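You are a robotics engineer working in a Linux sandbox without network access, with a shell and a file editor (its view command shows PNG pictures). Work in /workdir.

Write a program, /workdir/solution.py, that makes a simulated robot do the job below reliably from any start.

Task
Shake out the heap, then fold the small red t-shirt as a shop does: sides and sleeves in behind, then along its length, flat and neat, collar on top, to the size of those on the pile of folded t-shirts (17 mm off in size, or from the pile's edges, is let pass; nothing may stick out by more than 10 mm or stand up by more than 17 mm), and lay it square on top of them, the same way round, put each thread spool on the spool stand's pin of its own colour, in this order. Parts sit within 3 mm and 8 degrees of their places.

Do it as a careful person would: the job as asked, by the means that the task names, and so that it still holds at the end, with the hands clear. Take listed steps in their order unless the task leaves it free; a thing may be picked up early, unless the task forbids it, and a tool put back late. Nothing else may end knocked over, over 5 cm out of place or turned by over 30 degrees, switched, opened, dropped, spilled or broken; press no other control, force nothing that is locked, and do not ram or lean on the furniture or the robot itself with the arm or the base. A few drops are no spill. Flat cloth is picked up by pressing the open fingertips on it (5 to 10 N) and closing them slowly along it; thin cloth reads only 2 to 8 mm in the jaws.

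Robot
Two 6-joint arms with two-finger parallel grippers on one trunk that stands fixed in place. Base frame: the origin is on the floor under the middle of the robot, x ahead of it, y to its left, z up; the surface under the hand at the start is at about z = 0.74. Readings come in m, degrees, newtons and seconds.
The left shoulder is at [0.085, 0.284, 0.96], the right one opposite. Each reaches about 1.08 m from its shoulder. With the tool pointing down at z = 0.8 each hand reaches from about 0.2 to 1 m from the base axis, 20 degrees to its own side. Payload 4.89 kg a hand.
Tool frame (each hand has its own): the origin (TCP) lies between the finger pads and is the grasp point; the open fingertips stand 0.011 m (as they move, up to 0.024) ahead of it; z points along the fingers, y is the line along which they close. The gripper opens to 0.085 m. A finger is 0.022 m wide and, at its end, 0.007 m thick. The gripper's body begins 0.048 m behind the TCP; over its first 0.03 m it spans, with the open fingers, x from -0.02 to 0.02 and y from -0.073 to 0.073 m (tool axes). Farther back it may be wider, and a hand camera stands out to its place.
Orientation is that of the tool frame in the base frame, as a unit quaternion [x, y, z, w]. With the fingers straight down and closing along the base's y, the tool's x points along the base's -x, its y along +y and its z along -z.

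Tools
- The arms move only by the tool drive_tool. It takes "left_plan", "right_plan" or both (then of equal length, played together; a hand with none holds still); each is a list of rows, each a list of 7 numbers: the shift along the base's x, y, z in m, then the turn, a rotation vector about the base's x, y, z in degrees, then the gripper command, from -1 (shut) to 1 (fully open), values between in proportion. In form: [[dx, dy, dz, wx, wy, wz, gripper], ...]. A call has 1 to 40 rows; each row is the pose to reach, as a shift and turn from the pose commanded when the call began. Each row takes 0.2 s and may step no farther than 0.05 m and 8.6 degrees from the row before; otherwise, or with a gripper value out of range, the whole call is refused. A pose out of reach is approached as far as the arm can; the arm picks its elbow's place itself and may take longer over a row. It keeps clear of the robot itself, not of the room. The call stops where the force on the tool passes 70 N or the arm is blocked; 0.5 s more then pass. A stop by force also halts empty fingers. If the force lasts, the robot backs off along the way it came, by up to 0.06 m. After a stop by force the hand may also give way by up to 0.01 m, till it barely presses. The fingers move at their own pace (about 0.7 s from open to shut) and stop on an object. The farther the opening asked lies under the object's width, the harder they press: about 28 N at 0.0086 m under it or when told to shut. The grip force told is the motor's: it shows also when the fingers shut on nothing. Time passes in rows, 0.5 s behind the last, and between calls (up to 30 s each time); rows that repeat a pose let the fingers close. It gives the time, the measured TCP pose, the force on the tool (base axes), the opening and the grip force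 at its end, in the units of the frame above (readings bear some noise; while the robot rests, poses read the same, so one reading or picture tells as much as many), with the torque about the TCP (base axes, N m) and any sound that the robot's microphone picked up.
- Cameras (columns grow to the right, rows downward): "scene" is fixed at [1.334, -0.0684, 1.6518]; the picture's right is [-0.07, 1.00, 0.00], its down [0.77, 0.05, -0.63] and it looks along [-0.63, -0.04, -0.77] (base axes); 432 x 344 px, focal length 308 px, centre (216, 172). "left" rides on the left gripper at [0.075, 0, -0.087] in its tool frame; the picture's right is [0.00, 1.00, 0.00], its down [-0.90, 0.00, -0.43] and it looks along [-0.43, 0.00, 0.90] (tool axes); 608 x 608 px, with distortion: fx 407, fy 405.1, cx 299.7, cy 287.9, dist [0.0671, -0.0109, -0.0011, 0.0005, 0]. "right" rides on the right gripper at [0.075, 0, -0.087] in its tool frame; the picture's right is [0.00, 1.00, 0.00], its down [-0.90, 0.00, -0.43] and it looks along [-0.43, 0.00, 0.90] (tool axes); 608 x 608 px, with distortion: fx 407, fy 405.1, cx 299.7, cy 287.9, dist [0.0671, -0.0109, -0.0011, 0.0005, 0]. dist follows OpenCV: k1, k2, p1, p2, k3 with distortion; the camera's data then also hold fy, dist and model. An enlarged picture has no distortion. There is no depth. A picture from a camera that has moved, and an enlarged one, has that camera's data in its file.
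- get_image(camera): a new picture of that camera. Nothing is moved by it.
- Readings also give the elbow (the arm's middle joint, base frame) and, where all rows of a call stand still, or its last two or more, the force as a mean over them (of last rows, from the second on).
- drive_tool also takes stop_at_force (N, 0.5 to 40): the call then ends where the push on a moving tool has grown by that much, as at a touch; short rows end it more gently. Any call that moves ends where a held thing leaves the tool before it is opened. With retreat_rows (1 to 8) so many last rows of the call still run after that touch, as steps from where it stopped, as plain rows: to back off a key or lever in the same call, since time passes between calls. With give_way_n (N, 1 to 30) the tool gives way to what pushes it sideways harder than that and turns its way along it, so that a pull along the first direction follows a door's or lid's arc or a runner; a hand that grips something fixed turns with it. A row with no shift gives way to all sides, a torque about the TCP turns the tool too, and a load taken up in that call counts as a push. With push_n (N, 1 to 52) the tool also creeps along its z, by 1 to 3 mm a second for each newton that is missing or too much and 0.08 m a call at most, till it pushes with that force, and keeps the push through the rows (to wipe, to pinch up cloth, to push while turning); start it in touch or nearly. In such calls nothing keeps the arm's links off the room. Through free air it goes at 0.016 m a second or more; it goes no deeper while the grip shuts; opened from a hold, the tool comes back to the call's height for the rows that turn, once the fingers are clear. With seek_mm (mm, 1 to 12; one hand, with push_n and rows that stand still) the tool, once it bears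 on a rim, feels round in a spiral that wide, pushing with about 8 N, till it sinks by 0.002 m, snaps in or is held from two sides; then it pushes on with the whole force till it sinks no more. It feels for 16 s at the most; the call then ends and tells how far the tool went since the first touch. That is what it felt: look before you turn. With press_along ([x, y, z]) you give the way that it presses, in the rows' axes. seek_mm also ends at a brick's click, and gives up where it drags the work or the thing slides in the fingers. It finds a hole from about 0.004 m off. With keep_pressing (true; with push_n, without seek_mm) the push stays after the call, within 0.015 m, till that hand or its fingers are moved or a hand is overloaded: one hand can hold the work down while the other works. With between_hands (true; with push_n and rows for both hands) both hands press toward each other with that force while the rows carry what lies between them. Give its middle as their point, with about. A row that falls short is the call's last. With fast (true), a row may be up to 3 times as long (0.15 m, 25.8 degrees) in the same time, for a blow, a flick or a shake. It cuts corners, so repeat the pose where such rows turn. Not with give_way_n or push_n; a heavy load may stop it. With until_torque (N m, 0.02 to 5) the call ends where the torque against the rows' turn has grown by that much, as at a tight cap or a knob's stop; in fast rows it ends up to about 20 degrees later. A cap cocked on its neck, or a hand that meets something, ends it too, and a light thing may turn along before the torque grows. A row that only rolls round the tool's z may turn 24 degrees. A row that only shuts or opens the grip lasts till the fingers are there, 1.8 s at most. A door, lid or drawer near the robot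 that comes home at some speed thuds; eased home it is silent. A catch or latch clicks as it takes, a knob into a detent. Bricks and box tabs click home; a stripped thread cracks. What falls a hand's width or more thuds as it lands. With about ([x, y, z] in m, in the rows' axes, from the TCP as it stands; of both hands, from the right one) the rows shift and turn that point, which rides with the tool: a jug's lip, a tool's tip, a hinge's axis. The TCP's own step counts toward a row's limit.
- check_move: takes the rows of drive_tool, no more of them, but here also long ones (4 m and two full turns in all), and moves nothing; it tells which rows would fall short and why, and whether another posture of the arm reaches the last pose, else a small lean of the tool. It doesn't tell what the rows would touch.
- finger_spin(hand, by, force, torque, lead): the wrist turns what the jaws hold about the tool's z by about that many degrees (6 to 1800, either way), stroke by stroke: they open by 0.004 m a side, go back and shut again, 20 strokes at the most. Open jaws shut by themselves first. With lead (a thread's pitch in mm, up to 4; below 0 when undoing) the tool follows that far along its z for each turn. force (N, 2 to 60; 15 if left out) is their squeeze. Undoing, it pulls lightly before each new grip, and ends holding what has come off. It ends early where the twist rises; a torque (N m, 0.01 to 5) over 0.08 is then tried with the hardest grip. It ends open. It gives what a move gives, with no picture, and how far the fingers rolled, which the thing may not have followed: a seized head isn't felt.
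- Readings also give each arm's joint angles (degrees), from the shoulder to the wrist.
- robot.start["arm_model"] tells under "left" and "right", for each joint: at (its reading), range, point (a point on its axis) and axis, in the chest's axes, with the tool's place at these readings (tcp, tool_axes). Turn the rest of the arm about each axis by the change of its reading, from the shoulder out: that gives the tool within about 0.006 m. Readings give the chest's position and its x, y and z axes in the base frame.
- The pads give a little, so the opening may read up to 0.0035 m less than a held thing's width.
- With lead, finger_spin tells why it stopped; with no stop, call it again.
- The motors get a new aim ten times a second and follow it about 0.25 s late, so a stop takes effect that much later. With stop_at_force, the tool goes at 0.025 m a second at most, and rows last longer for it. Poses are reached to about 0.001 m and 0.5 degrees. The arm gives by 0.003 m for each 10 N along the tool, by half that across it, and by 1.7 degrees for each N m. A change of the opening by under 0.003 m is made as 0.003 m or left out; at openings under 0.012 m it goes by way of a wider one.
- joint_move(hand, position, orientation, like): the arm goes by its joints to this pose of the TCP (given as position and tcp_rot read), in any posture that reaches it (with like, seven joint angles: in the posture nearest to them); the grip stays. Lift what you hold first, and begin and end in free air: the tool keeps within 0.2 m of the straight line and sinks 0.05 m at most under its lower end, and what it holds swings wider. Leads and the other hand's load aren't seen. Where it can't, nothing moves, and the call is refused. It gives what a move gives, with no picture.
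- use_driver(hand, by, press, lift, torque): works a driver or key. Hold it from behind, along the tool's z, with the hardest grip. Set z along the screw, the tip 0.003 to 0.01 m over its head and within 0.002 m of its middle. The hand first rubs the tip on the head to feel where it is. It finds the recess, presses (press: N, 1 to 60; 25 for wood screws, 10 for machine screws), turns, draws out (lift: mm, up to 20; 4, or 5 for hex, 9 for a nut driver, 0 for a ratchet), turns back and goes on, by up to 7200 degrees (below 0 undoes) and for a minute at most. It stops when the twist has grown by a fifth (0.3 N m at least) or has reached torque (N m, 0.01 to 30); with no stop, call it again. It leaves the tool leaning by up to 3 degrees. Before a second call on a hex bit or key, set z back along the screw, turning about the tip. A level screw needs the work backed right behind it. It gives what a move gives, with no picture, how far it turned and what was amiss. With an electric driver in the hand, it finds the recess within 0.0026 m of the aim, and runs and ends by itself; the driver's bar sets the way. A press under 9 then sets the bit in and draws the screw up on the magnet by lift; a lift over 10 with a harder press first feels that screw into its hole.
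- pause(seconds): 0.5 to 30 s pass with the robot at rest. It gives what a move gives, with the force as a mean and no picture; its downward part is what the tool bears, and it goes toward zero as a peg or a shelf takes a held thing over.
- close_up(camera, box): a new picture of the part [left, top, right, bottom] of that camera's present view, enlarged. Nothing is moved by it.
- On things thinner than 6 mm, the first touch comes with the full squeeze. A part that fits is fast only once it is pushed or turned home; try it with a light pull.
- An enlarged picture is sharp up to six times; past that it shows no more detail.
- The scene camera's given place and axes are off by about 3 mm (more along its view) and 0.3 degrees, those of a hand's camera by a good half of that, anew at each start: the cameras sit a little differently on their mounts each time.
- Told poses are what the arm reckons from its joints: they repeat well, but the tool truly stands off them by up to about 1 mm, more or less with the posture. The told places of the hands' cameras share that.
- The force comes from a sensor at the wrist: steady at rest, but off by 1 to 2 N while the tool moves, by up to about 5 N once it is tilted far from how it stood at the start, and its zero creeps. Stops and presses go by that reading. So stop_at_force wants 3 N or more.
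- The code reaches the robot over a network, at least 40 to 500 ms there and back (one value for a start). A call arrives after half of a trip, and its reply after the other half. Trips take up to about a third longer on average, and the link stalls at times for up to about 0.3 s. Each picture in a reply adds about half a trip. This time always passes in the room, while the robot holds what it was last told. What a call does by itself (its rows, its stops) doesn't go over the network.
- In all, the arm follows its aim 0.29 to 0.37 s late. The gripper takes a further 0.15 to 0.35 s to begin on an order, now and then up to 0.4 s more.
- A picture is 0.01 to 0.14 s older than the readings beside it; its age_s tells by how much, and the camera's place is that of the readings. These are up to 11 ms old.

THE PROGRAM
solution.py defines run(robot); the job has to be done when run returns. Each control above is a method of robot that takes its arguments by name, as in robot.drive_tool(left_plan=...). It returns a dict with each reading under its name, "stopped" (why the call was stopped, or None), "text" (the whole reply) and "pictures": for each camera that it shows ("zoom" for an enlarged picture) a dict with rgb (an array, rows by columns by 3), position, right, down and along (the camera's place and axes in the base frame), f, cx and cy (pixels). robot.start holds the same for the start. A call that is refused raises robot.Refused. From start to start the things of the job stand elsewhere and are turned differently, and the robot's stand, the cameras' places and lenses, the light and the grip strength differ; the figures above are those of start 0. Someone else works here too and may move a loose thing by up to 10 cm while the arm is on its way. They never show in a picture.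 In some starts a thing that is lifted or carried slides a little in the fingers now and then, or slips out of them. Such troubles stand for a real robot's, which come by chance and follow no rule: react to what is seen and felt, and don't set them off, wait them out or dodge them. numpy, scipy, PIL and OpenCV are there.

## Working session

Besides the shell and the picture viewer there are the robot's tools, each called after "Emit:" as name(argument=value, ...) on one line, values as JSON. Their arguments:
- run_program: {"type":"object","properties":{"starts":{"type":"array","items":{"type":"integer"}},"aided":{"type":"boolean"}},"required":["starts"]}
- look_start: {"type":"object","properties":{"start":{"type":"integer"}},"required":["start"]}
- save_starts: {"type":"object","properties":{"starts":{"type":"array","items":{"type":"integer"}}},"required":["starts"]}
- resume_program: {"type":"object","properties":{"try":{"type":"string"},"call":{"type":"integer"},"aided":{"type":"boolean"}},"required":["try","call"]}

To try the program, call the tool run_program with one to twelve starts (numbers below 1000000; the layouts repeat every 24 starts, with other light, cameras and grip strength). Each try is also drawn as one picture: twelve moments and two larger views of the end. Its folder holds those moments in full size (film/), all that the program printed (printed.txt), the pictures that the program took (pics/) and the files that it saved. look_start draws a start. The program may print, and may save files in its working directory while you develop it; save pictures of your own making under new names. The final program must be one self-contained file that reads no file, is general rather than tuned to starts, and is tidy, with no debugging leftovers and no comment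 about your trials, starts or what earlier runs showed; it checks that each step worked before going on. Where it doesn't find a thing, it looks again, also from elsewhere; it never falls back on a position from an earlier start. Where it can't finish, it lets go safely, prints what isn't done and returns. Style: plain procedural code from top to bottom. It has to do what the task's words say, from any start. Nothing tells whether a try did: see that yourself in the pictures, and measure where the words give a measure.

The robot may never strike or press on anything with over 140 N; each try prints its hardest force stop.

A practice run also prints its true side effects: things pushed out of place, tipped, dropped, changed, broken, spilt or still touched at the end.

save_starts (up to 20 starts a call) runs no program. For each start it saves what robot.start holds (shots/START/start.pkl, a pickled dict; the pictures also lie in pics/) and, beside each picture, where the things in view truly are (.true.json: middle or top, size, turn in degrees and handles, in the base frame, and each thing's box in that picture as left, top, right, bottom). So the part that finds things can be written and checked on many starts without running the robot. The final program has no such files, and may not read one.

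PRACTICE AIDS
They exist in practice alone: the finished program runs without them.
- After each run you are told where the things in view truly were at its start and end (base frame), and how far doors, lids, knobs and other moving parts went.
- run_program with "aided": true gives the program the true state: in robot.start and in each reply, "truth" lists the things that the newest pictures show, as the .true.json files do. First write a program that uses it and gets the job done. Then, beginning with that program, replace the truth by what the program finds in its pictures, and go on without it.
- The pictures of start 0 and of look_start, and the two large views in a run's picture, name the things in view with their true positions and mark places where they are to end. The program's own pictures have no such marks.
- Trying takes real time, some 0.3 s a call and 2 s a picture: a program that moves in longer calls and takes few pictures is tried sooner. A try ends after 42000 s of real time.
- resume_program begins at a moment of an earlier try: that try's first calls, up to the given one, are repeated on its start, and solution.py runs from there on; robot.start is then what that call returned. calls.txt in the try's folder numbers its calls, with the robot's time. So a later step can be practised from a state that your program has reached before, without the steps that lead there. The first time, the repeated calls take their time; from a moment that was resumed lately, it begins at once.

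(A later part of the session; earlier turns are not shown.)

```bash
cd /workdir && cat dev/p2.py | sed -n 1,420p
```

```text
# ---------------------------------------------------------------- handling cloth

def reaching(hand, xy, z, yaw, width):
    """Tips at xy, z with this yaw or near it, leaning about the closing line as far as the reach takes."""
    for turn in sorted(range(-90, 91, 10), key=abs):
        for lean in sorted(range(-32, 51, 2), key=abs):
            p = tips_at(xy, z, yaw + turn, -lean * along(yaw + turn), width)
            if reachable(hand, p) and reachable(hand, moved(p, dz=0.05)):
                return p
    raise Spoiled("the shirt lies out of the %s hand's reach" % hand)


def in_reach(hand, xy, z, yaw, lean=(0.0, 0.0), width=0.0):
    """Tips at xy, z, swung outward or inward as far as the reach takes."""
    outward = unit(np.asarray(xy) - base[hand][:2])
    for extra in sorted(range(-50, 90), key=abs):
        p = tips_at(xy, z, yaw, np.asarray(lean) + extra * outward, width)
        if reachable(hand, p):
            return p
    return tips_at(xy, z, yaw, lean, width)


def tips(hand):
    return aim[hand][:3] + fingers(aim[hand]) * tip_length(aim[hand][6])


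def together(paths, longest=0.048, **options):
    """Play paths (hand -> equally many poses) so that the hands pass their poses at the same time."""
    tracks = {hand: [] for hand in paths}
    for poses in zip(*paths.values()):
        starts = [tracks[hand][-1] if tracks[hand] else aim[hand] for hand in paths]
        rows = max(len(line(a, b, longest)) for a, b in zip(starts, poses))
        for hand, a, b in zip(paths, starts, poses):
            tracks[hand] += line(a, b, longest, rows)
    return play(tracks, **options)


def expect(condition, complaint):
    if not condition:
        raise Spoiled(complaint)


def has_cloth(hand):
    return 0.001 < reading[hand + "_width"] < 0.02


def pinch(spots, middle, rise=0.08):
    """Press the open fingertips on the cloth (hand -> pose) and shut them. A miss is tried nearer its middle."""
    move({hand: moved(p, dz=rise) for hand, p in spots.items()})
    for _ in range(3):
        play({hand: route(hand, [moved(p, dz=0.03), moved(p, dz=0.012)]) + [moved(p, dz=0.004), p]
              for hand, p in spots.items()})
        tracks = {}
        for hand, p in spots.items():
            shut = moved(p, width=0.0)
            shut[:3] -= fingers(p) * (tip_length(0.0) - tip_length(p[6]) + 0.001)
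            tracks[hand] = line(aim[hand], shut, rows=2)
        play(tracks)
        log("held", {h: (reading[h + "_width"], reading[h + "_contact_force"][2]) for h in spots})
        spots = {hand: moved(p, *0.005 * unit(middle - p[:2]), -0.0007) for hand, p in spots.items() if not has_cloth(hand)}
        if not spots:
            return
    raise Spoiled("the fingers did not get hold of the shirt")


def carry(paths, longest=0.048, **options):
    """Move the hands that hold the shirt, and see that they still do."""
    together(paths, longest, **options)
    expect(all(has_cloth(hand) for hand in paths), "the shirt slipped out of the fingers")


def let_go(hands):
    together({hand: [aim[hand], moved(aim[hand], width=0.03), moved(aim[hand], dz=0.1, width=0.03)] for hand in hands})


def set_down(room):
    """Lay down in the lane what the hands still hold in the air, and open them."""
    x, y = room["collar"]
    holding = [hand for hand in HANDS if has_cloth(hand) and tips(hand)[2] > TABLE + 0.1]
    empty = [hand for hand in HANDS if hand not in holding]
    low = [hand for hand in empty if tips(hand)[2] < TABLE + 0.2]
    if low:
        let_go(low)
    if empty:
        move({hand: room["rest"][hand] for hand in empty})
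    if holding:
        aside = {hand: y + SIDE[hand] * 0.1 * (len(holding) - 1) for hand in holding}
        together({hand: [in_reach(hand, xy, TABLE + height, aim[hand][3]) for xy, height in
                         ((tips(hand)[:2], 0.5), ((x + 0.3, aside[hand]), 0.4), ((x + 0.05, aside[hand]), 0.02))]
                  for hand in holding})
        let_go(holding)


def wipe_off(way, reach=0.03):
    """Open both hands a little and draw them off along way, over the edge that they held."""
    paths = {}
    for hand in HANDS:
        p, off, z = aim[hand], tips(hand)[:2] + reach * np.asarray(way), tips(hand)[2]
        paths[hand] = [moved(p, width=0.016), in_reach(hand, off, z - 0.002, p[3], p[4:6] * 0.8, 0.016),
                       in_reach(hand, off, z + 0.06, p[3], p[4:6] * 0.6, 0.016)]
    together(paths)


def abreast(y, stations):
    """Paths of both hands side by side, closing along x. A station is x, height, gap and lean."""
    return {hand: [in_reach(hand, (x, y + SIDE[hand] * gap / 2), TABLE + height, -90 * SIDE[hand], (lean, 0))
                   for x, height, gap, lean in stations] for hand in HANDS}


def turning(hand, grip, start, end, height, t, lean):
    """The pose at share t of a fold that carries the cloth from start over to end."""
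    slack = 1 - 0.13 * np.sin(np.pi * t) ** 0.5 * (1 + 0.4 * np.sin(2 * np.pi * t) ** 2)
    xy = (start + end) / 2 + (start - end) / 2 * np.cos(np.pi * t) * slack
    z = TABLE + 0.003 + np.linalg.norm(end - start) / 2 * np.sin(np.pi * t) * slack + height * t
    return in_reach(hand, xy, z, grip[3], grip[4:6] * (1 - t) + lean)


# ---------------------------------------------------------------- shaking the shirt out

def drag_out(room, shirt):
    """Draw the shirt into the lane by one of its tips, so that both hands reach it."""
    tip = inside(shirt, far_tips(shirt)[0])
    yaw = bearing(tip - base["right"][:2])
    pinch({"right": reaching("right", tip, TABLE + 0.002, yaw, 0.035)}, shirt["points"].mean(0), 0.14)
    goal = np.array([min(room["near"] + 0.40, 0.85), room["collar"][1] + 0.10])
    halfway = (tip[0] - 0.02, min(tip[1] + 0.18, goal[1]))
    carry({"right": [moved(aim["right"], dz=0.015), in_reach("right", halfway, TABLE + 0.02, yaw),
                     in_reach("right", goal, TABLE + 0.01, yaw)]})
    let_go(["right"])
    return look_at_shirt(room, goal + [0.04, -0.11], 0.40)


def on_pile(room, points, margin):
    pile = room["stack"]
    offset = points - pile["centre"]
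    return np.maximum(np.abs(offset @ pile["u"]) - pile["length"] / 2, np.abs(offset @ pile["v"]) - pile["width"] / 2) < margin


def take_off_pile(room):
    """Lift the shirt off the pile by its collar end, so that it falls open, and lay it in the lane."""
    pile, (x, y) = room["stack"], room["collar"]
    points = look_at_shirt(room, pile["centre"], 0.44, PILE + 0.012)["points"]
    spot = points[np.linalg.norm(points - pile["centre"] - 0.075 * pile["u"], axis=1).argmin()]
    yaw = wrap(bearing(pile["u"]), 180)
    pinch({"right": reaching("right", spot, PILE + V.get("off", 0.008), yaw, 0.03)}, pile["centre"])
    over = min(x + 0.3, 0.8)
    up = [(spot - 0.08 * pile["u"], 0.2), (pile["centre"], 0.5), ((over, y), 0.5)]
    down = [((x + 0.4, y), 0.38), ((x + 0.02, y), 0.015)]
    for stations in (up, down):
        carry({"right": [in_reach("right", xy, TABLE + height, yaw) for xy, height in stations]})
    let_go(["right"])
    return look_at_shirt(room, (x + 0.18, y))


def take_up(shirt, spots, z, width):
    """Pinch the shirt at two spots (by hand), closing across the line between them. Tells their distance."""
    v = spots["left"] - spots["right"]
    grips = {hand: reaching(hand, spots[hand], z, wrap(bearing(v) - 90) - 90 * SIDE[hand], width) for hand in HANDS}
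    pinch(grips, shirt["points"].mean(0), 0.14)
    return np.linalg.norm(v)


def stretch(x, y, height, widest):
    """Draw the hands apart till the cloth between them is taut. Tells their distance."""
    together(abreast(y, [(x, height, widest, 0)]), 0.01, stop_at_force=3.5)
    return tips("left")[1] - tips("right")[1] - 0.012


def shake_out(room, shirt, corners, height):
    """Lift the shirt by two corners (the left hand's first), shake it and lay it down with the held edge nearest."""
    x, y = room["collar"]
    spots = {hand: inside(shirt, tip) for hand, tip in zip(HANDS, corners)}
    keep(count("shake"), shirt, list(spots.values()))
    gap = min(take_up(shirt, spots, TABLE + 0.002, 0.035), 0.44)
    over = min(x + 0.3, 0.8)
    carry({hand: [moved(aim[hand], dz=0.04)] + path for hand, path in abreast(y, [(over, height, gap, 0)]).items()})
    gap = stretch(over, y, height, 0.47)
    log("stretched", gap)
    beats = [(0.04, 0.04), (-0.04, -0.02)] * 2 + [(0.0, 0.0)]
    carry(abreast(y, [(over + dx, height + dz, gap, 0) for dx, dz in beats]), 0.14, fast=True)
    narrow = min(gap, 2 * (room["left"] - y) - 0.07, 2 * (y - room["right"]) - 0.05)
    carry(abreast(y, [(min(x + height, 0.95), height - 0.04, gap, 0), (x + 0.31, 0.285, gap, 0)] +
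                  [(x + 0.26 - 0.23 * t, 0.26 - 0.25 * t, gap if t < 0.6 else narrow, 0) for t in np.linspace(0, 1, 6)]))
    let_go(HANDS)
    return look_at_shirt(room, (x + height / 2, y), height + 0.13)


def lay_flat(room, shirt, corners):
    """Lift the shirt by the corners of its hem (by hand) and draw it down flat, the collar nearest."""
    x, y = room["collar"]
    v = unit(corners["left"] - corners["right"])
    inward = left_of(v) * np.sign(left_of(v) @ (shirt["points"].mean(0) - corners["left"]))
    spots = {hand: corners[hand] - 0.022 * SIDE[hand] * v + 0.01 * inward for hand in HANDS}
    keep(count("hem"), shirt, list(spots.values()))
    log("hem width", np.linalg.norm(corners["left"] - corners["right"]), "area", shirt["area"], "print", shirt["print"])
    gap = min(take_up(shirt, spots, TABLE + 0.001, 0.03) + 0.003, 0.3)
    carry(abreast(y, [(x + 0.2, 0.2, gap, 0), (x + 0.05, 0.43, gap, 0)]))
    start, height = (room["near"] - 0.06, 0.27) if room["near"] > 0.37 else (0.24, 0.385)  # past the table's edge if it can
    carry(abreast(y, [(start, 0.43, gap, 0), (start, height, gap, 0)]))
    end = x + 0.407
    carry(abreast(y, [(start + (end - start) * min(1, 1.1 * t - 0.1 * t ** 4),
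                       0.012 + (height - 0.012) * (1 - t) * (1 + 0.35 * t), gap, -30 * t)
                      for t in np.linspace(0, 1, 7)[1:]]), 0.14, fast=True)
    wipe_off((1, 0))
    return look_at_shirt(room, (x + 0.18, y))


def sleeve_spans(shape):
    return [SIDE[hand] * (shape["cuff"][hand] - shape["collar"]) @ shape["v"] for hand in HANDS]


def collar_shows(shirt, shape):
    """Whether both tips of the collar lie out, side by side in the shirt's middle."""
    edge = (shirt["edge"] - shape["collar"]) @ np.array([shape["u"], shape["v"]]).T
    left, right = (edge[(edge[:, 0] + (np.abs(side * edge[:, 1] - 0.067) > 0.052)).argmin()] for side in (1, -1))
    return abs(left[0] - right[0]) < 0.012 and abs(left[1] - right[1] - 0.102) < 0.013 and abs(left[1] + right[1]) < 0.04


def lies_flat(shirt):
    """Whether the shirt lies spread out on its face, the collar nearest."""
    if shirt["area"] < 0.128 or shirt["print"] is not None:
        return False
    shape = measure(shirt)
    log("flat?", np.round([shirt["area"], shape["length"], shape["width"], bearing(shape["u"]), bearing(shape["across"]) - 90, *sleeve_spans(shape)], 3))
    return (abs(shape["length"] - 0.44) < 0.025 and abs(shape["width"] - 0.323) < 0.016 and -6 < bearing(shape["u"]) < 9
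            and abs(shape["across"] @ shape["u"]) < 0.15 and min(sleeve_spans(shape)) > 0.17 and collar_shows(shirt, shape))


def ends_of(shirt, way):
    """The corners of the edge that lies this way, the left one first."""
    return [corner(shirt, way + side * left_of(way)) for side in (1, -1)]


def find_hem(shirt, slack):
    """The way to the hem, if the outline has a square end as wide as the shirt's body; else None."""
    hem = None
    for degrees in range(0, 360, 15):
        left, right = ends_of(shirt, along(degrees))
        way, edge = left_of(unit(right - left)), shirt["edge"] - (left + right) / 2
        edge = edge[edge @ way > -0.13]
        misfit = np.percentile(np.abs(np.maximum(edge @ way, np.abs(edge @ left_of(way)) - 0.16)), 90)
        if misfit < slack and shirt["area"] > 0.08 and (shirt["print"] is None or shirt["print"] @ way > 0.7):
            hem, slack = way, misfit
    return hem


def loose_corners(shirt, turn):
    """Two corners to shake the shirt by: by turns those that hung lowest, or the lowest and one that was held."""
    lowest = corner(shirt, [1, 0])
    pairs = [[corner(shirt, [1, 0.7]), corner(shirt, [1, -0.7])],
             [lowest, corner(shirt, [-0.5, 1])], [lowest, corner(shirt, [-0.5, -1])]]
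    pair = pairs[turn % 3]
    if np.linalg.norm(pair[0] - pair[1]) < 0.19:
        pair[1] = shirt["edge"][np.linalg.norm(shirt["edge"] - pair[0], axis=1).argmax()]
    return pair


def open_up(room, shirt, done):
    """One step from however the shirt lies towards lying flat. Tells how it then lies, and what was done."""
    if on_pile(room, shirt["points"], -0.02).mean() > 0.2:
        return take_off_pile(room), "hung"
    last, face_up = done[-1], shirt["print"] is not None
    clear = dict(shirt, edge=shirt["edge"][~on_pile(room, shirt["edge"], 0.025)])
    if last == "heaped" or (last != "dragged" and shirt["points"][:, 1].mean() < room["right"] + 0.05):
        return drag_out(room, clear), "dragged"
    hem = find_hem(shirt, 0.025 if last == "turned" else 0.023 if done[-3:] == ["hung"] * 3 else 0.019)
    if hem is not None and last != "laid" and (-hem[0] if face_up else hem[0]) > -0.35:
        return lay_flat(room, shirt, dict(zip(HANDS, ends_of(clear, hem)[::-1 if face_up else 1]))), "laid"
    if last == "laid" and not face_up:  # by the sleeves, so that the hem falls free
        corners = [corner(clear, [-0.35, side]) for side in (1, -1)]
    elif hem is not None:  # by one side, to turn it round
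        return shake_out(room, shirt, ends_of(clear, left_of(hem))[::-1], 0.45), "turned"
    else:
        corners = far_tips(clear) if last == "dragged" else loose_corners(clear, len(done))
    return shake_out(room, shirt, sorted(corners, key=lambda tip: -tip[1]), 0.35 if last == "dragged" else 0.45), "hung"


def free_sleeves(room, shirt, aside):
    """Lift the shoulders, this far from the middle, till the sleeves hang free, and lay them down again."""
    shape = measure(shirt)
    u, v, edge = shape["u"], shape["v"], shirt["edge"] - shape["collar"]
    spots = {}
    for hand in HANDS:
        shoulder = edge[np.abs(edge @ v - aside * SIDE[hand]) < 0.004]
        spots[hand] = shape["collar"] + shoulder[(shoulder @ u).argmin()] + 0.009 * u
    grips = {hand: reaching(hand, spots[hand], TABLE + 0.001, bearing(u) - 90 * SIDE[hand], 0.03) for hand in HANDS}
    pinch(grips, shirt["points"].mean(0), 0.1)
    taut = np.clip(room["near"] + 0.002 - shape["collar"][0], -0.008, 0.002)  # the collar stays on the table
    up = [(0.04, 0.06, 0), (0.12, 0.15, 0), (0.21, 0.2, 0), (0.19, 0.17, 0)]
    down = [(0.15, 0.135, 0), (0.11, 0.095, 4), (0.07, 0.06, 18), (0.03, 0.03, 32), (taut, 0.012, 36)]
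    carry({hand: [in_reach(hand, spots[hand] + ahead * u + 0.003 * SIDE[hand] * v, TABLE + height, grips[hand][3], lean * u)
                  for ahead, height, lean in up + down] for hand in HANDS})
    wipe_off(-u)
    return look_at_shirt(room, shape["collar"] + 0.18 * u)


def sleeves_out(room, shirt):
    """Whether both sleeves lie at their full length, as far as the pile lets them."""
    shape = measure(shirt)
    return all(span > 0.222 or on_pile(room, shape["cuff"][hand], 0.025) for hand, span in zip(HANDS, sleeve_spans(shape)))


def spread(room, shirt):
    """Shake the shirt out till it lies flat on its face, with its sleeves out."""
    done = ["heaped" if shirt["area"] < 0.07 else "laid" if shirt["area"] < 0.128 else "hung"]
    for _ in range(V.get("steps", 80)):
        relapses = sum(before == "freed" != after for before, after in zip(done, done[1:]))
        aside = (0.151, 0.135, 0.162, 0.118)[relapses % 4]  # where one hold has tucked the collar under, take another
        try:
            shirt, step = (free_sleeves(room, shirt, aside), "freed") if lies_flat(shirt) else open_up(room, shirt, done)
        except Spoiled:
            log("SPOILED in spread", __import__("sys").exc_info()[1])
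            set_down(room)
            shirt, step = look_at_shirt(room, room["collar"] + [0.2, 0]), "heaped"
        done.append(step)
        keep(count(step), shirt)
        if step == "freed" and lies_flat(shirt) and (sleeves_out(room, shirt) or done[-3:] == ["freed"] * 3):
            log("STEPS", done)
            return shirt
    log("STEPS", done)
    raise Stuck("the shirt could not be spread out")


# ---------------------------------------------------------------- folding

def clear_of_things(shirt, spot, way):
    """The spot, moved along way till the fingers have nothing but shirt and table round them."""
    things = ~table_mask(shirt) & shirt["seen"] & (cv2.dilate(shirt["mask"].astype(np.uint8), disc(4)) == 0)
    things = shirt["xy"][cv2.morphologyEx(things.astype(np.uint8), cv2.MORPH_OPEN, disc(4)) > 0]
    for _ in range(7):
        if (np.linalg.norm(things - spot, axis=1) < 0.036).any():
            spot = spot + 0.005 * way
    return spot


def fold_side(room, shirt, own, width):
    """Fold one side in, the own hand at the hem and the other at the sleeve."""
    side, other = SIDE[own], HANDS[own == "left"]
    shape = measure(shirt)
    u, v, across = shape["u"], shape["v"], shape["across"]
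    log("shape", own, np.round([shape["length"], shape["width"], bearing(u), bearing(across) - 90, shirt["area"]], 4), "collar", np.round(shape["collar"] - room["collar"], 3), "cuff", {h: np.round([(c - shape["collar"]) @ u, (c - shape["collar"]) @ v], 3).tolist() for h, c in shape["cuff"].items()})
    crease = shape["collar"] + (width / 2 + 0.005) * v
    if own == "right":
        crease, u = straight(np.array([side_point(shirt, shape, 1, a) for a in np.linspace(0.05, shape["length"] - 0.05, 30)]))
        u = u * np.sign(u[0])
        v = left_of(u)
        crease = crease - (width + 0.018) * v
    across = along(bearing(v) + np.clip(bearing(across) - bearing(v), -7, 7))
    starts = {other: clear_of_things(shirt, shape["cuff"][own] + 0.005 * u - side * 0.014 * v, -side * v - 0.4 * u),
              own: shape["hem"][own] - 0.018 * u - side * 0.008 * v}
    ends = {hand: p - 2 * ((p - crease) @ v) / (across @ v) * across for hand, p in starts.items()}
    ends[own] = ends[own] - 0.004 * u - side * (0.014 if own == "left" else 0.078) * v  # deep flaps at the hem stay shut
    ends[other] = ends[other] - 0.008 * u
    keep("7spots%d" % side, shirt, [*starts.values(), *ends.values()])
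    grips = {hand: reaching(hand, p, TABLE + 0.001, bearing(u), 0.028) for hand, p in starts.items()}
    height = {other: 0.013 if own == "left" else 0.02, own: 0.013}
    at = lambda hand, t, lean: turning(hand, grips[hand], starts[hand], ends[hand], height[hand], t, lean)
    shares = np.linspace(0, 1, 10)[1:]
    for roll in range(38, -1, -2):  # the hand turns over with the cloth, as far as its reach and its camera let it
        paths = {own: [at(own, t, side * roll * t * v) for t in shares]}
        if paths[own][-1][4] < 44 and reachable(own, paths[own][-1]):
            break
    tilts = [side * (32 + 6 * t) * v + 0.8 * max(p[4] - 5, 0) * u for t, p in zip(shares, paths[own])]  # wrists apart
    paths[other] = [at(other, max(t, 0.2), tilt) for t, tilt in zip(shares, tilts)]
    log("tilt", roll, np.round(tilts[0]), np.round(tilts[-1]), [np.round(p[4:6]).tolist() for p in paths[own][::4]])
    middle = shirt["points"].mean(0)
    move({other: moved(grips[other], dz=0.08), own: pose(starts[own] + side * 0.16 * v - 0.08 * u, 1.0)})
    pinch({other: grips[other]}, middle)
    raised = in_reach(other, starts[other] - side * 0.05 * v, TABLE + 0.05, grips[other][3], tilts[0])
    carry({other: [at(other, 0.05, 0.15 * tilts[0]), raised]})
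    pinch({own: grips[own]}, middle, 0.06)
    paths[other][0] = (raised + paths[other][1]) / 2
    carry(paths)
    wipe_off(-side * v)
    move({hand: in_reach(hand, tips(hand)[:2] + (hand == own) * side * 0.2 * v, 0.92, aim[hand][3]) for hand in HANDS})
    level = crease + (shape["collar"] + 0.18 * u - crease) @ u * u
    return look_at_shirt(room, level - side * (0.16 if own == "left" else 0.09) * v)


def draw_left(room, shirt):
    """Draw the shirt to the left by its folded edge: it comes square, and its right sleeve pulls out."""
    shape = measure(shirt)
    u, v = shape["u"], shape["v"]
    spots = {"left": side_point(shirt, shape, 1, 0.34) - 0.008 * v, "right": side_point(shirt, shape, 1, 0.08) - 0.008 * v}
    now, hem = (spots["left"][1] + spots["right"][1]) / 2, shape["hem"]["right"][0] - base["right"][0]
    farthest = base["right"][1] + 0.08 + np.sqrt(max(1.02 ** 2 - hem ** 2, 0))  # the right hand has yet to fold the hem
    y = np.clip(min(room["left"] - 0.05, farthest), now + 0.02, now + 0.12)
    log("shift", y - spots["left"][1], y - spots["right"][1])
    keep("8one", shirt, list(spots.values()))
    grips = {hand: reaching(hand, p, TABLE + 0.002, bearing(u), 0.03) for hand, p in spots.items()}
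    pinch(grips, shirt["points"].mean(0))
    ends = {hand: in_reach(hand, (spots[hand][0], y), TABLE + 0.012, grips[hand][3] - bearing(u), (0, -12)) for hand in HANDS}
    carry({hand: [moved(aim[hand], dz=0.01), ends[hand]] for hand in HANDS})
    wipe_off((0, 1), 0.02)
    return look_at_shirt(room, (shape["collar"][0] + 0.18, y - 0.15))


def fold_length(room, strip):
    """Fold the hem up to the shoulders."""
    shape = measure(strip)
    shoulders, hem = (sum(side_point(strip, shape, side, a) for side in (1, -1)) for a in (0.06, shape["length"] - 0.03))
    u, collar = unit(hem - shoulders), shape["collar"]
    v = left_of(u)
    log("strip", np.round([shape["length"], shape["width"], bearing(u), bearing(shape["across"]) - 90, strip["area"]], 4))
    inset = min(0.024, ((shape["hem"]["left"] - shape["hem"]["right"]) @ v - 0.102) / 2)
    starts = {hand: shape["hem"][hand] - SIDE[hand] * inset * v - 0.015 * u for hand in HANDS}
    nearer, farther = sorted((p - collar) @ u for p in starts.values())
    span = farther - 0.048 - 0.7 * max(0.428 - nearer, 0)  # a curled hem unrolls on the way
    ends = {hand: p - span * u for hand, p in starts.items()}
    keep("Astrip", strip, [*starts.values(), *ends.values()])
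    grips = {}
    for hand in HANDS:
        grips[hand] = reaching(hand, starts[hand], TABLE + 0.0015, bearing(u) - 90 * SIDE[hand], 0.042)
        if np.hypot(*grips[hand][4:6]) < 12:  # the wrists lean apart
            grips[hand] = tips_at(starts[hand], TABLE + 0.0005, grips[hand][3], -SIDE[hand] * 12 * v, 0.042)
    pinch(grips, strip["points"].mean(0))
    carry({hand: [turning(hand, grips[hand], starts[hand], ends[hand], 0.026, t, t * (35 * u - SIDE[hand] * 14 * v))
                  for t in np.linspace(0, 1, 12)[1:]] for hand in HANDS})
```

```bash
cd /workdir && sed -n 420,600p dev/p2.py; cat dev/full.sh; cat dev/strip.py
```

```text
                  for t in np.linspace(0, 1, 12)[1:]] for hand in HANDS})
    wipe_off(-u)
    return look_at_shirt(room, collar + 0.12 * u, 0.42, TABLE + 0.012)


def expect_strip(shirt, width, slack):
    """See that the shirt lies at its full length, this wide in the body."""
    shape = measure(shirt)
    log("strip?", np.round([shape["length"], shape["width"], width, shirt["area"]], 4))
    expect(abs(shape["length"] - 0.445) < 0.025 and abs(shape["width"] - width) < slack, "a side of the shirt is folded badly")


def fold_up(room, shirt):
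    """Fold the spread shirt to the pile's size. It then lies on its face, the collar nearest."""
    pile = room["stack"]
    half_folded = (measure(shirt)["width"] + pile["width"] - 0.018) / 2
    shirt = fold_side(room, shirt, "left", pile["width"])
    expect_strip(shirt, half_folded, 0.025)
    shirt = draw_left(room, shirt)
    expect_strip(shirt, half_folded, 0.025)
    shirt = fold_side(room, shirt, "right", pile["width"])
    expect_strip(shirt, pile["width"] - 0.018, 0.02)
    packet = fold_length(room, shirt)
    keep(count("packet"), packet)
    box = block(packet["edge"], np.array([-1.0, 0.0]))
    log("packet", np.round([box["length"], box["width"], wrap(bearing(box["u"]) - 180), packet["area"]], 4))
    expect(all(abs(box[size] - pile[size]) < 0.03 for size in ("length", "width")), "the fold has not the pile's size")
    return packet


# ---------------------------------------------------------------- laying it on the pile

def look_at_stack(room):
    """The shirt on the pile: its box, its outline about the pile's middle, and what shows of print, creases and layers."""
    pile = room["stack"]
    shirt = look_at_shirt(room, pile["centre"], 0.44, PILE + 0.014)
    stack = block(shirt["edge"], pile["u"])
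    ahead, aside = (shirt["xy"] - stack["centre"]) @ stack["u"], np.abs((shirt["xy"] - stack["centre"]) @ stack["v"])
    red, hull = (red_mask(shirt) & shirt["mask"]).astype(np.uint8), np.zeros(shirt["mask"].shape, np.uint8)
    cv2.fillConvexPoly(hull, cv2.convexHull(cv2.findNonZero(red)), 1)
    shade = cv2.morphologyEx(np.log(tints(shirt["rgb"])[2]), cv2.MORPH_BLACKHAT, disc(5))
    printed = (cv2.erode(hull, disc(10)) > red) & (ahead < 0)
    creases = (cv2.erode(red, disc(6)) > 0) & (np.abs(ahead) < 0.048) & (shade > 0.15)
    steps = (cv2.erode(red, disc(9)) > 0) & (np.abs(ahead - 0.01) < 0.06) & (aside > 0.06) & (shade > 0.12)
    dents = (cv2.erode(hull, disc(12)) > shirt["mask"]) & (ahead > -0.02) & (aside > 0.055)
    beside = (cv2.dilate(hull, disc(30)) > hull) & np.all(shirt["xy"] > room["low"] + 0.01, -1)
    stack.update(shirt=shirt, edge=outline(hull, shirt) - pile["centre"], turn=wrap(bearing(stack["u"]) - bearing(pile["u"])),
                 print=area(printed, shirt), chest=stack["length"] / 2 - ahead[printed & (aside < 0.01)].max(initial=-1),
                 creases=area(creases, shirt), ragged=area(steps, shirt) > 0.00009 or dents.any(),
                 bare=largest(beside & yellow_mask(shirt), shirt, 0.009).any())
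    V["x"] = (int(steps.sum()), int(dents.sum()))
    report(room, shirt, stack)
    return stack


def edges_of(pile):
    """The pile's four edges: the outward way and the distance from its middle."""
    return [(sign * pile[way], pile[size] / 2) for way, size in (("u", "length"), ("v", "width")) for sign in (1, -1)]


def overhangs(pile, stack):
    """How far the shirt passes each of the pile's edges."""
    swell = [0.006, 0.004, 0.002, 0.002]  # the raised rim seems to lie farther out, the collar's tips most
    return np.array([(stack["edge"] @ way).max() - reach for way, reach in edges_of(pile)]) - swell


def expect_stacked(pile, stack, slack):
    """See that the shirt lies on the pile face up, smooth and of its size, with so much more slack than is asked."""
    over = overhangs(pile, stack)
    expect(stack["print"] > 0.003 and stack["creases"] < 0.00007 + 0.01 * slack, "the shirt does not lie smoothly")
    expect(stack["chest"] < 0.171 + slack, "the hem sticks out beyond the collar")
    expect(max(abs(over[:2].sum()), abs(over[2:].sum())) < 0.016 + slack, "the shirt has not the pile's size")
    expect(-0.016 - slack < over.min() and over.max() < 0.009 + slack, "the shirt lies off the pile's edges")


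def take_by_fold(packet, to_collar, ground):
    """Pinch the middle of the folded end. Tells the poses that lift the shirt till it hangs."""
    box = block(packet["edge"], to_collar)
    u, v = box["u"], box["v"]
    a, b = (packet["points"] - box["centre"]) @ u, (packet["points"] - box["centre"]) @ v
    spot = box["centre"] + (np.percentile(a, 0.5) + 0.015) * u + b.mean() * v
    yaw = wrap(bearing(u), 180) - 90
    grip = in_reach("right", spot, ground + 0.006, yaw, 22 * u, 0.055)
    grip[2] += 0.0275 * np.sin(np.radians(abs(grip[4:6] @ u))) - 0.003 - 0.011 * np.sin(np.radians(np.hypot(*grip[4:6])))
    pinch({"right": grip}, box["centre"])
    return [in_reach("right", spot + 0.05 * u, ground + 0.12, yaw, 15 * u), in_reach("right", spot + 0.12 * u, PILE + 0.26, yaw)]


def lay_down(room, lift):
    """Carry the shirt over the pile and lower it, its collar first, drawing it along the pile. Tells how it lies."""
    pile, u = room["stack"], room["stack"]["u"]
    way = [(0.27, 0.26, 0), (0.27, 0.215, 6), (0.22, 0.195, 12), (0.17, 0.16, 18), (0.125, 0.12, 23), (0.08, 0.075, 29),
           (0.04, 0.04, 35), (0.015, 0.022, 35), (0, 0.016, 35)]
    path = [in_reach("right", pile["centre"] + (ahead - 0.092) * u + 0.018 * ahead * pile["v"], PILE + height,
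                     wrap(bearing(u), 180) - 90, lean * u) for ahead, height, lean in way]
    carry({"right": lift + [path[0]] * 4})  # it stops swinging meanwhile
    peek(count("hanging"), (*tips("right")[:2], 0.92), 0.2)
    carry({"right": path[1:]})
    p = aim["right"]
    together({"right": [moved(p, width=0.03), moved(p, *-0.035 * u, 0.006, 0.03), moved(p, *-0.05 * u, 0.08, 0.03)]})
    stack = look_at_stack(room)
    expect_stacked(pile, stack, 0.025)
    return stack


def pat(box):
    """Press the shirt on the pile flat with the open fingertips."""
    levels = (0.07, 0.035, 0, -0.042, -0.093)
    spots = [(ahead, 0) for ahead in levels] + [(ahead, aside) for ahead in levels[::-1] for aside in (0.031, -0.031)]
    path, yaw = [], wrap(bearing(box["u"]), 180)
    for ahead, aside in spots:
        down = in_reach("right", box["centre"] + ahead * box["u"] + aside * box["v"], PILE + 0.006, yaw, width=OPEN)
        path += [moved(down, dz=0.07)] * 2 + [down] * 2 + [moved(down, dz=0.07)] * 2
    together({"right": path})


def nudge(pile, stack):
    """Push in the edge that overhangs the pile most, with the sides of the fingertips. Tells whether one did."""
    pushes = []
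    for way, reach in edges_of(pile):
        for ahead in (-0.045, 0.02) if reach < pile["length"] / 2 else (0.0,):
            out = stack["edge"][stack["edge"] @ pile["u"] * ahead >= 0] @ way
            pushes.append((out.max() - reach, -out.min() - reach, pile["centre"] + ahead * pile["u"] + reach * way, way))
    over, opposite, spot, way = max(pushes, key=lambda o: o[0] if o[0] - o[1] > 0.008 else -1)
    if over < 0.007 or over - opposite <= 0.008:
        return False
    log("PUSH", np.round([over, opposite], 4), round(bearing(way) - bearing(pile["u"])))
    at = lambda out, z: in_reach("right", spot + (out + 0.011) * way, PILE + z, wrap(bearing(way), 180), width=OPEN)
    clear, home = over + 0.012, min(0.0, (over + opposite) / 2) - 0.005
    together({"right": [at(clear, 0.07), at(clear, 0.07), at(clear, -0.01)]})
    together({"right": [at(0.004, -0.008), at(home, -0.001), at(home, -0.001), at(clear, 0.0), at(clear, 0.03)]}, 0.008)
    return True


def stack_up(room, packet):
    """Lay the folded shirt on the pile, face up, pat it flat and push it square."""
    look_at_pile(room)
    pile = room["stack"]
    packet = look_at_shirt(room, packet["points"].mean(0), 0.42, TABLE + 0.012)
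    stack = lay_down(room, take_by_fold(packet, np.array([-1.0, 0.0]), TABLE))
    if abs(stack["turn"]) > V.get("turn", 6) or any(overhangs(pile, stack) > [0.013, 0.013, 0.01, 0.01]):  # too far off for a push
        stack = lay_down(room, take_by_fold(stack["shirt"], pile["u"], PILE))
    pat(stack)
    stack = look_at_stack(room)
    expect_stacked(pile, stack, 0.006)  # a longer push would take the pile along
    for _ in range(4):
        if not nudge(pile, stack):
            break
        stack = look_at_stack(room)
    peek(count("end"), (*pile["centre"], 0.79), 0.2)
    expect_stacked(pile, stack, 0.0)
    expect(not stack["ragged"], "a layer sticks out at the shirt's side")
    expect(abs(stack["turn"]) < 7 and not stack["bare"], "the shirt does not lie square on the pile")


def do_shirt(room):
    """Shake the shirt out, fold it and stack it. If it doesn't come out well, begin again."""
    shirt = look_at_shirt(room, room["heap"], 0.40)
    for _ in range(V.get("attempts", 6)):
        try:
            return stack_up(room, fold_up(room, spread(room, shirt)))
        except Spoiled as why:
            log("SPOILED", why)
            complaint = str(why)
            set_down(room)
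            shirt = look_at_shirt(room, room["collar"] + [0.2, 0])
    raise Stuck(complaint)
cd /workdir; (cat dev/p0.py dev/p1.py dev/p2.py dev/p3.py dev/p4.py dev/p5.py dev/harness.py; echo "_PILE = $(cat dev/piles.json)"; [ -n "$1" ] && cat dev/$1.py) > solution.py; python3 -m pyflakes solution.py 2>/dev/null || python3 -c "import ast;ast.parse(open('solution.py').read())"
import re
s=''.join(open('/workdir/dev/p%d.py'%k).read() for k in range(6))
def rep(a,b):
    global s
    assert s.count(a)==1,a
    s=s.replace(a,b)
s=re.sub(r'V\.get\("\w+", ([\d.]+)\)',r'\1',s)
s=''.join(l for l in s.splitlines(True) if not re.match(r'\s*(log\(|keep\(|peek\(|report\(|V\[|robot = Spy)',l))
open('/workdir/solution.py','w').write(s)
```

```bash
cd /workdir && cat dev/p0.py dev/p5.py
```

```text
"""Shake out, fold and stack the red t-shirt, then put the thread spools on their pins."""
import cv2
import numpy as np
from scipy.optimize import linear_sum_assignment
from scipy.spatial.transform import Rotation

HANDS = ("left", "right")
SIDE = {"left": 1, "right": -1}
TABLE = 0.74
PILE = 0.782  # height of the top of the folded shirts
OPEN = 0.085
CAMERA = np.array([0.075, 0.0, -0.087])  # place of a hand's camera in the tool frame

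robot = None
aim = {}  # hand -> commanded pose: x, y, z, yaw, lean along x, lean along y, opening
base = {}  # hand -> foot of the arm
camera_shift = {}  # hand -> measured correction of its camera's place, in the tool frame
reading = {}  # the newest reply


class Stuck(Exception):
    """A step could not be done."""


class Spoiled(Stuck):
    """The shirt did not come to lie as it should."""


# ---------------------------------------------------------------- poses and reach

def unit(v):
    v = np.asarray(v, float)
    return v / max(np.linalg.norm(v), 1e-9)


def along(degrees):
    return np.array([np.cos(np.radians(degrees)), np.sin(np.radians(degrees))])


def bearing(v):
    return float(np.degrees(np.arctan2(v[1], v[0])))


def wrap(degrees, period=360):
    return (degrees + period / 2) % period - period / 2


def pose(xy, z, yaw=0.0, lean=(0.0, 0.0), width=OPEN):
    """Fingers down, turned by yaw, their tips swung by lean (degrees towards x and y)."""
    return np.array([xy[0], xy[1], z, yaw, lean[0], lean[1], width], float)


def moved(p, dx=0.0, dy=0.0, dz=0.0, width=None):
    p = p + np.array([dx, dy, dz, 0, 0, 0, 0])
    if width is not None:
        p[6] = width
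    return p


def rotation(p):
    lean = Rotation.from_rotvec([p[5], -p[4], 0], degrees=True)
    return lean * Rotation.from_euler("z", p[3], degrees=True) * Rotation.from_quat([0, 1, 0, 0])


def fingers(p):
    return rotation(p).apply([0, 0, 1])


def tip_length(width):
    """How far the fingertips stand ahead of the TCP at this opening."""
    return 0.024 - 0.05715 + np.sqrt(0.05715 ** 2 - (width / 2 - 0.0055) ** 2)


def tips_at(xy, z, yaw=0.0, lean=(0.0, 0.0), width=0.0):
    """The pose with the lowest edge of the fingertips at height z over xy."""
    p = pose(xy, z + 0.011 * np.sin(np.radians(np.hypot(*lean))), yaw, lean, width)
    p[:3] -= fingers(p) * tip_length(width)
    return p


def measured(hand):
    """The pose that the hand reports, with its yaw counted on from the commanded one."""
    turn = Rotation.from_quat(reading[hand + "_tcp_rot"])
    z = turn.apply([0, 0, 1])
    lean = unit(z[:2]) * np.degrees(np.arccos(np.clip(-z[2], -1, 1)))
    place = reading[hand + "_position"]
    p = pose(place, place[2], 0, lean, reading[hand + "_width"])
    upright = Rotation.from_rotvec([-lean[1], lean[0], 0], degrees=True) * turn
    before = aim[hand][3] if hand in aim else 0.0
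    p[3] = before + wrap(bearing(-upright.apply([1, 0, 0])) - before)
    return p


def reachable(hand, p):
    """Whether the arm (elbow up, 0.425 and 0.392 m long) takes this pose with some room to spare."""
    z = fingers(p)
    wrist = p[:3] - 0.242 * z - base[hand]
    radius = np.hypot(*wrist[:2])
    if radius < 0.22:
        return False
    heading = bearing(wrist) + SIDE[hand] * np.degrees(np.arcsin(0.134 / radius))
    across = np.append(along(heading + 90), 0)
    forearm_end = wrist - 0.1 * unit(np.cross(z, across)) + SIDE[hand] * 0.134 * across
    return 0.175 < np.linalg.norm(forearm_end) < 0.8 and abs(p[3] - heading) < 168


# ---------------------------------------------------------------- moving

def note(reply):
    reading.clear()
    reading.update(reply)
    return reply


def force(hand):
    return np.array(reading[hand + "_contact_force"], float)


def line(start, end, step=0.045, rows=1):
    """Rows from one pose to another; step is in metres a row."""
    turn = abs(end[3] - start[3]) + np.linalg.norm(end[4:6] - start[4:6])
    rows = max(rows, int(np.ceil(np.linalg.norm(end[:3] - start[:3]) / step)), int(np.ceil(turn / 8.2)))
    return [start + (end - start) * k / rows for k in range(1, rows + 1)]


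def route(hand, poses, step=0.045):
    rows = []
    for p in poses:
        rows += line(rows[-1] if rows else aim[hand], p, step)
    return rows


def play(tracks, **options):
    """Play rows (hand -> list of poses) together. Tells whether they ran to their end."""
    count = max(len(rows) for rows in tracks.values())
    for first in range(0, count, 40):
        plans = {}
        for hand, rows in tracks.items():
            rows = (list(rows) + [rows[-1]] * count)[first:min(first + 40, count)]
            back = rotation(aim[hand]).inv()
            plans[hand + "_plan"] = [
                [float(v) for v in (*(p[:3] - aim[hand][:3]), *(rotation(p) * back).as_rotvec(degrees=True),
                                    np.clip(2 * p[6] / OPEN - 1, -1, 1))] for p in rows]
            aim[hand] = rows[-1].copy()
        note(robot.drive_tool(**plans, **options))
        whole = not reading["stopped"]
        for hand in tracks:
            now = measured(hand)
            now[:3] -= 0.00045 * force(hand) * (np.linalg.norm(force(hand)) > 3)
            off = np.linalg.norm(now[:3] - aim[hand][:3])
            askew = np.degrees((rotation(now) * rotation(aim[hand]).inv()).magnitude())
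            if off > 0.012 or askew > 4:
                whole = False
            if not whole or "push_n" in options or (off > 0.002 and np.linalg.norm(force(hand)) < 3):
                aim[hand][:3] = now[:3]
            if askew > 1 and not whole:
                aim[hand][3:6] = now[3:6]
        if not whole:
            return False
    return True


def move(goals, step=0.045, rows=1, **options):
    """Move the hands (hand -> pose) in straight lines, arriving together."""
    rows = max(len(line(aim[hand], p, step, rows)) for hand, p in goals.items())
    return play({hand: line(aim[hand], p, step, rows) for hand, p in goals.items()}, **options)


# ---------------------------------------------------------------- seeing

def project(pic, points):
    """Pixels at which a picture shows these points."""
    d = np.asarray(points, float) - pic["position"]
    depth = np.maximum(d @ pic["along"], 1e-3)
    x, y = np.clip(d @ pic["right"] / depth, -1.5, 1.5), np.clip(d @ pic["down"] / depth, -1.5, 1.5)
    if pic.get("dist") is not None:
        k1, k2, p1, p2, k3 = pic["dist"]
        r2 = x * x + y * y
        k = 1 + r2 * (k1 + r2 * (k2 + r2 * k3))
        x, y = x * k + 2 * p1 * x * y + p2 * (r2 + 2 * x * x), y * k + p1 * (r2 + 2 * y * y) + 2 * p2 * x * y
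    return np.stack([pic["cx"] + pic["f"] * x, pic["cy"] + pic.get("fy", pic["f"]) * y], -1)


def top_view(pic, centre, half, z=TABLE, res=0.001, hand=True):
    """The picture laid on the level plane at z. Rows run along x, columns along y."""
    origin = np.asarray(centre[:2], float) - half
    steps = [np.arange(int(2 * h / res)) * res for h in np.broadcast_to(half, 2)]
    xy = np.stack(np.meshgrid(*steps, indexing="ij"), -1) + origin
    uv = project(pic, np.dstack([xy, np.full(xy.shape[:2], z)])).astype(np.float32)
    rows, columns = pic["rgb"].shape[:2]
    seen = (uv[..., 0] > 1) & (uv[..., 0] < columns - 2) & (uv[..., 1] > 1) & (uv[..., 1] < rows - 2)
    if hand:  # the open fingers hide the lower corners
        x, y = (uv[..., 0] - pic["cx"]) / pic["f"], (uv[..., 1] - pic["cy"]) / pic["f"]
        seen &= (y < 0.14) | ((np.abs(x) < 0.325 + 0.42 * np.maximum(y - 0.27, 0)) & (y < 0.68))
    rgb = cv2.remap(pic["rgb"], uv[..., 0], uv[..., 1], cv2.INTER_LINEAR)
    return {"rgb": rgb, "seen": seen, "xy": xy, "origin": origin, "res": res, "pic": pic}


def tints(rgb):
    """Redness, yellowness and brightness, the first two free of shading."""
    c = cv2.GaussianBlur(rgb.astype(np.float32), (0, 0), 0.8) + 6
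    return np.log(c[..., 0] / c[..., 1]), np.log(c[..., 1] / c[..., 2]), c.max(-1)


def table_mask(view):
    red, yellow, bright = tints(view["rgb"])
    return (red > -0.3) & (red < 0.16) & (yellow > 0.02) & (yellow < 0.4) & (bright > 55) & view["seen"]


def red_mask(view):
    red, yellow, bright = tints(view["rgb"])
    return (red > 0.28) & (yellow < 0.2 + 0.3 * red) & (bright > 45) & view["seen"]


def yellow_mask(view):
    red, yellow, bright = tints(view["rgb"])
    return (yellow > 0.48) & (red > -0.04) & (red < 0.1 + 0.4 * yellow) & (bright > 60) & view["seen"]


def disc(radius):
    return cv2.getStructuringElement(cv2.MORPH_ELLIPSE, (2 * int(radius) + 1,) * 2)


def largest(mask, view, neck=0.004):
    """The largest patch of a mask with its holes filled; bridges thinner than twice neck are cut."""
    mask = cv2.morphologyEx(mask.astype(np.uint8), cv2.MORPH_OPEN, disc(neck / view["res"]))
    contours = cv2.findContours(mask, cv2.RETR_EXTERNAL, cv2.CHAIN_APPROX_NONE)[0]
    patch = np.zeros_like(mask)
    if contours:
        cv2.drawContours(patch, [max(contours, key=cv2.contourArea)], 0, 1, -1)
    return patch > 0


def outline(mask, view):
    contour = max(cv2.findContours(mask.astype(np.uint8), cv2.RETR_EXTERNAL, cv2.CHAIN_APPROX_NONE)[0], key=len)
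    return contour[:, 0, ::-1] * view["res"] + view["origin"]


def area(mask, view):
    return mask.sum() * view["res"] ** 2


def picture(camera):
    pic = dict(robot.get_image(camera=camera)["pictures"][camera])
    if camera in camera_shift:
        pic["position"] = pic["position"] + rotation(aim[camera]).apply(camera_shift[camera])
    return pic


def viewing(hand, xy, height, yaw=0.0):
    """A pose whose camera sees xy from that height, as nearly from above as the arm can."""
    outward = unit(np.asarray(xy[:2]) - base[hand][:2])
    for slant in sorted(range(-40, 60, 2), key=abs):
        p = pose(xy, TABLE + height, yaw, slant * outward - 12.5 * along(yaw))
        p[:2] -= outward * height * np.tan(np.radians(slant))
        p[:3] -= rotation(p).apply(CAMERA)
        if reachable(hand, p):
            return p
    raise Stuck("a place on the table is out of the cameras' reach")


def look(hand, xy, height, yaw=0.0):
    move({hand: viewing(hand, xy, height, yaw)})
    return picture(hand)


def calibrate(hand, xy, height, locate):
    """Correct a camera's place: seen from two opposite turns of the wrist, its error changes sign."""
    pics = [look(hand, xy, height, SIDE[hand] * yaw) for yaw in (90, -90)]
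    places = [locate(pic) for pic in pics]
    if places[0] is not None and places[1] is not None and np.linalg.norm(places[0] - places[1]) < 0.02:
        shift = rotation(aim[hand]).inv().apply([*(places[0] - places[1]) / 2, 0])
        camera_shift[hand] = camera_shift.get(hand, 0) + shift
    return pics


# ---------------------------------------------------------------- the job

def give_up(room):
    """Put down whatever the hands still hold."""
    if aim["left"][6] == 0 and (holds() or holds(SPOOL_LENGTH)):
        spot = (room["collar"][0] + 0.1, room["left"] - 0.15)
        move({"left": tips_at(spot, CARRY)}, 0.03)
        touch_down(tips_at(spot, TABLE + 0.001))
        release(0.05)
    set_down(room)


def run(the_robot):
    global robot
    robot = the_robot
    robot = Spy(robot)
    for memory in (aim, base, camera_shift):
        memory.clear()
    note(robot.start)
    for hand in HANDS:
        aim[hand] = measured(hand)
        base[hand] = np.array(reading["chest position"]) + [0.06, 0.42 * SIDE[hand], 0]
    to_do, room = ["the red shirt folded on the pile", "the spools on their pins"], None
    try:
        room = survey()
        log("room", room)
        do_shirt(room)
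        to_do.pop(0)
        move(room["rest"])
        put_spools(room)
        print("Done.")
    except (Stuck, robot.Refused) as why:
        print("Not done: %s (%s)." % (", ".join(to_do), why))
        if room:
            give_up(room)
```

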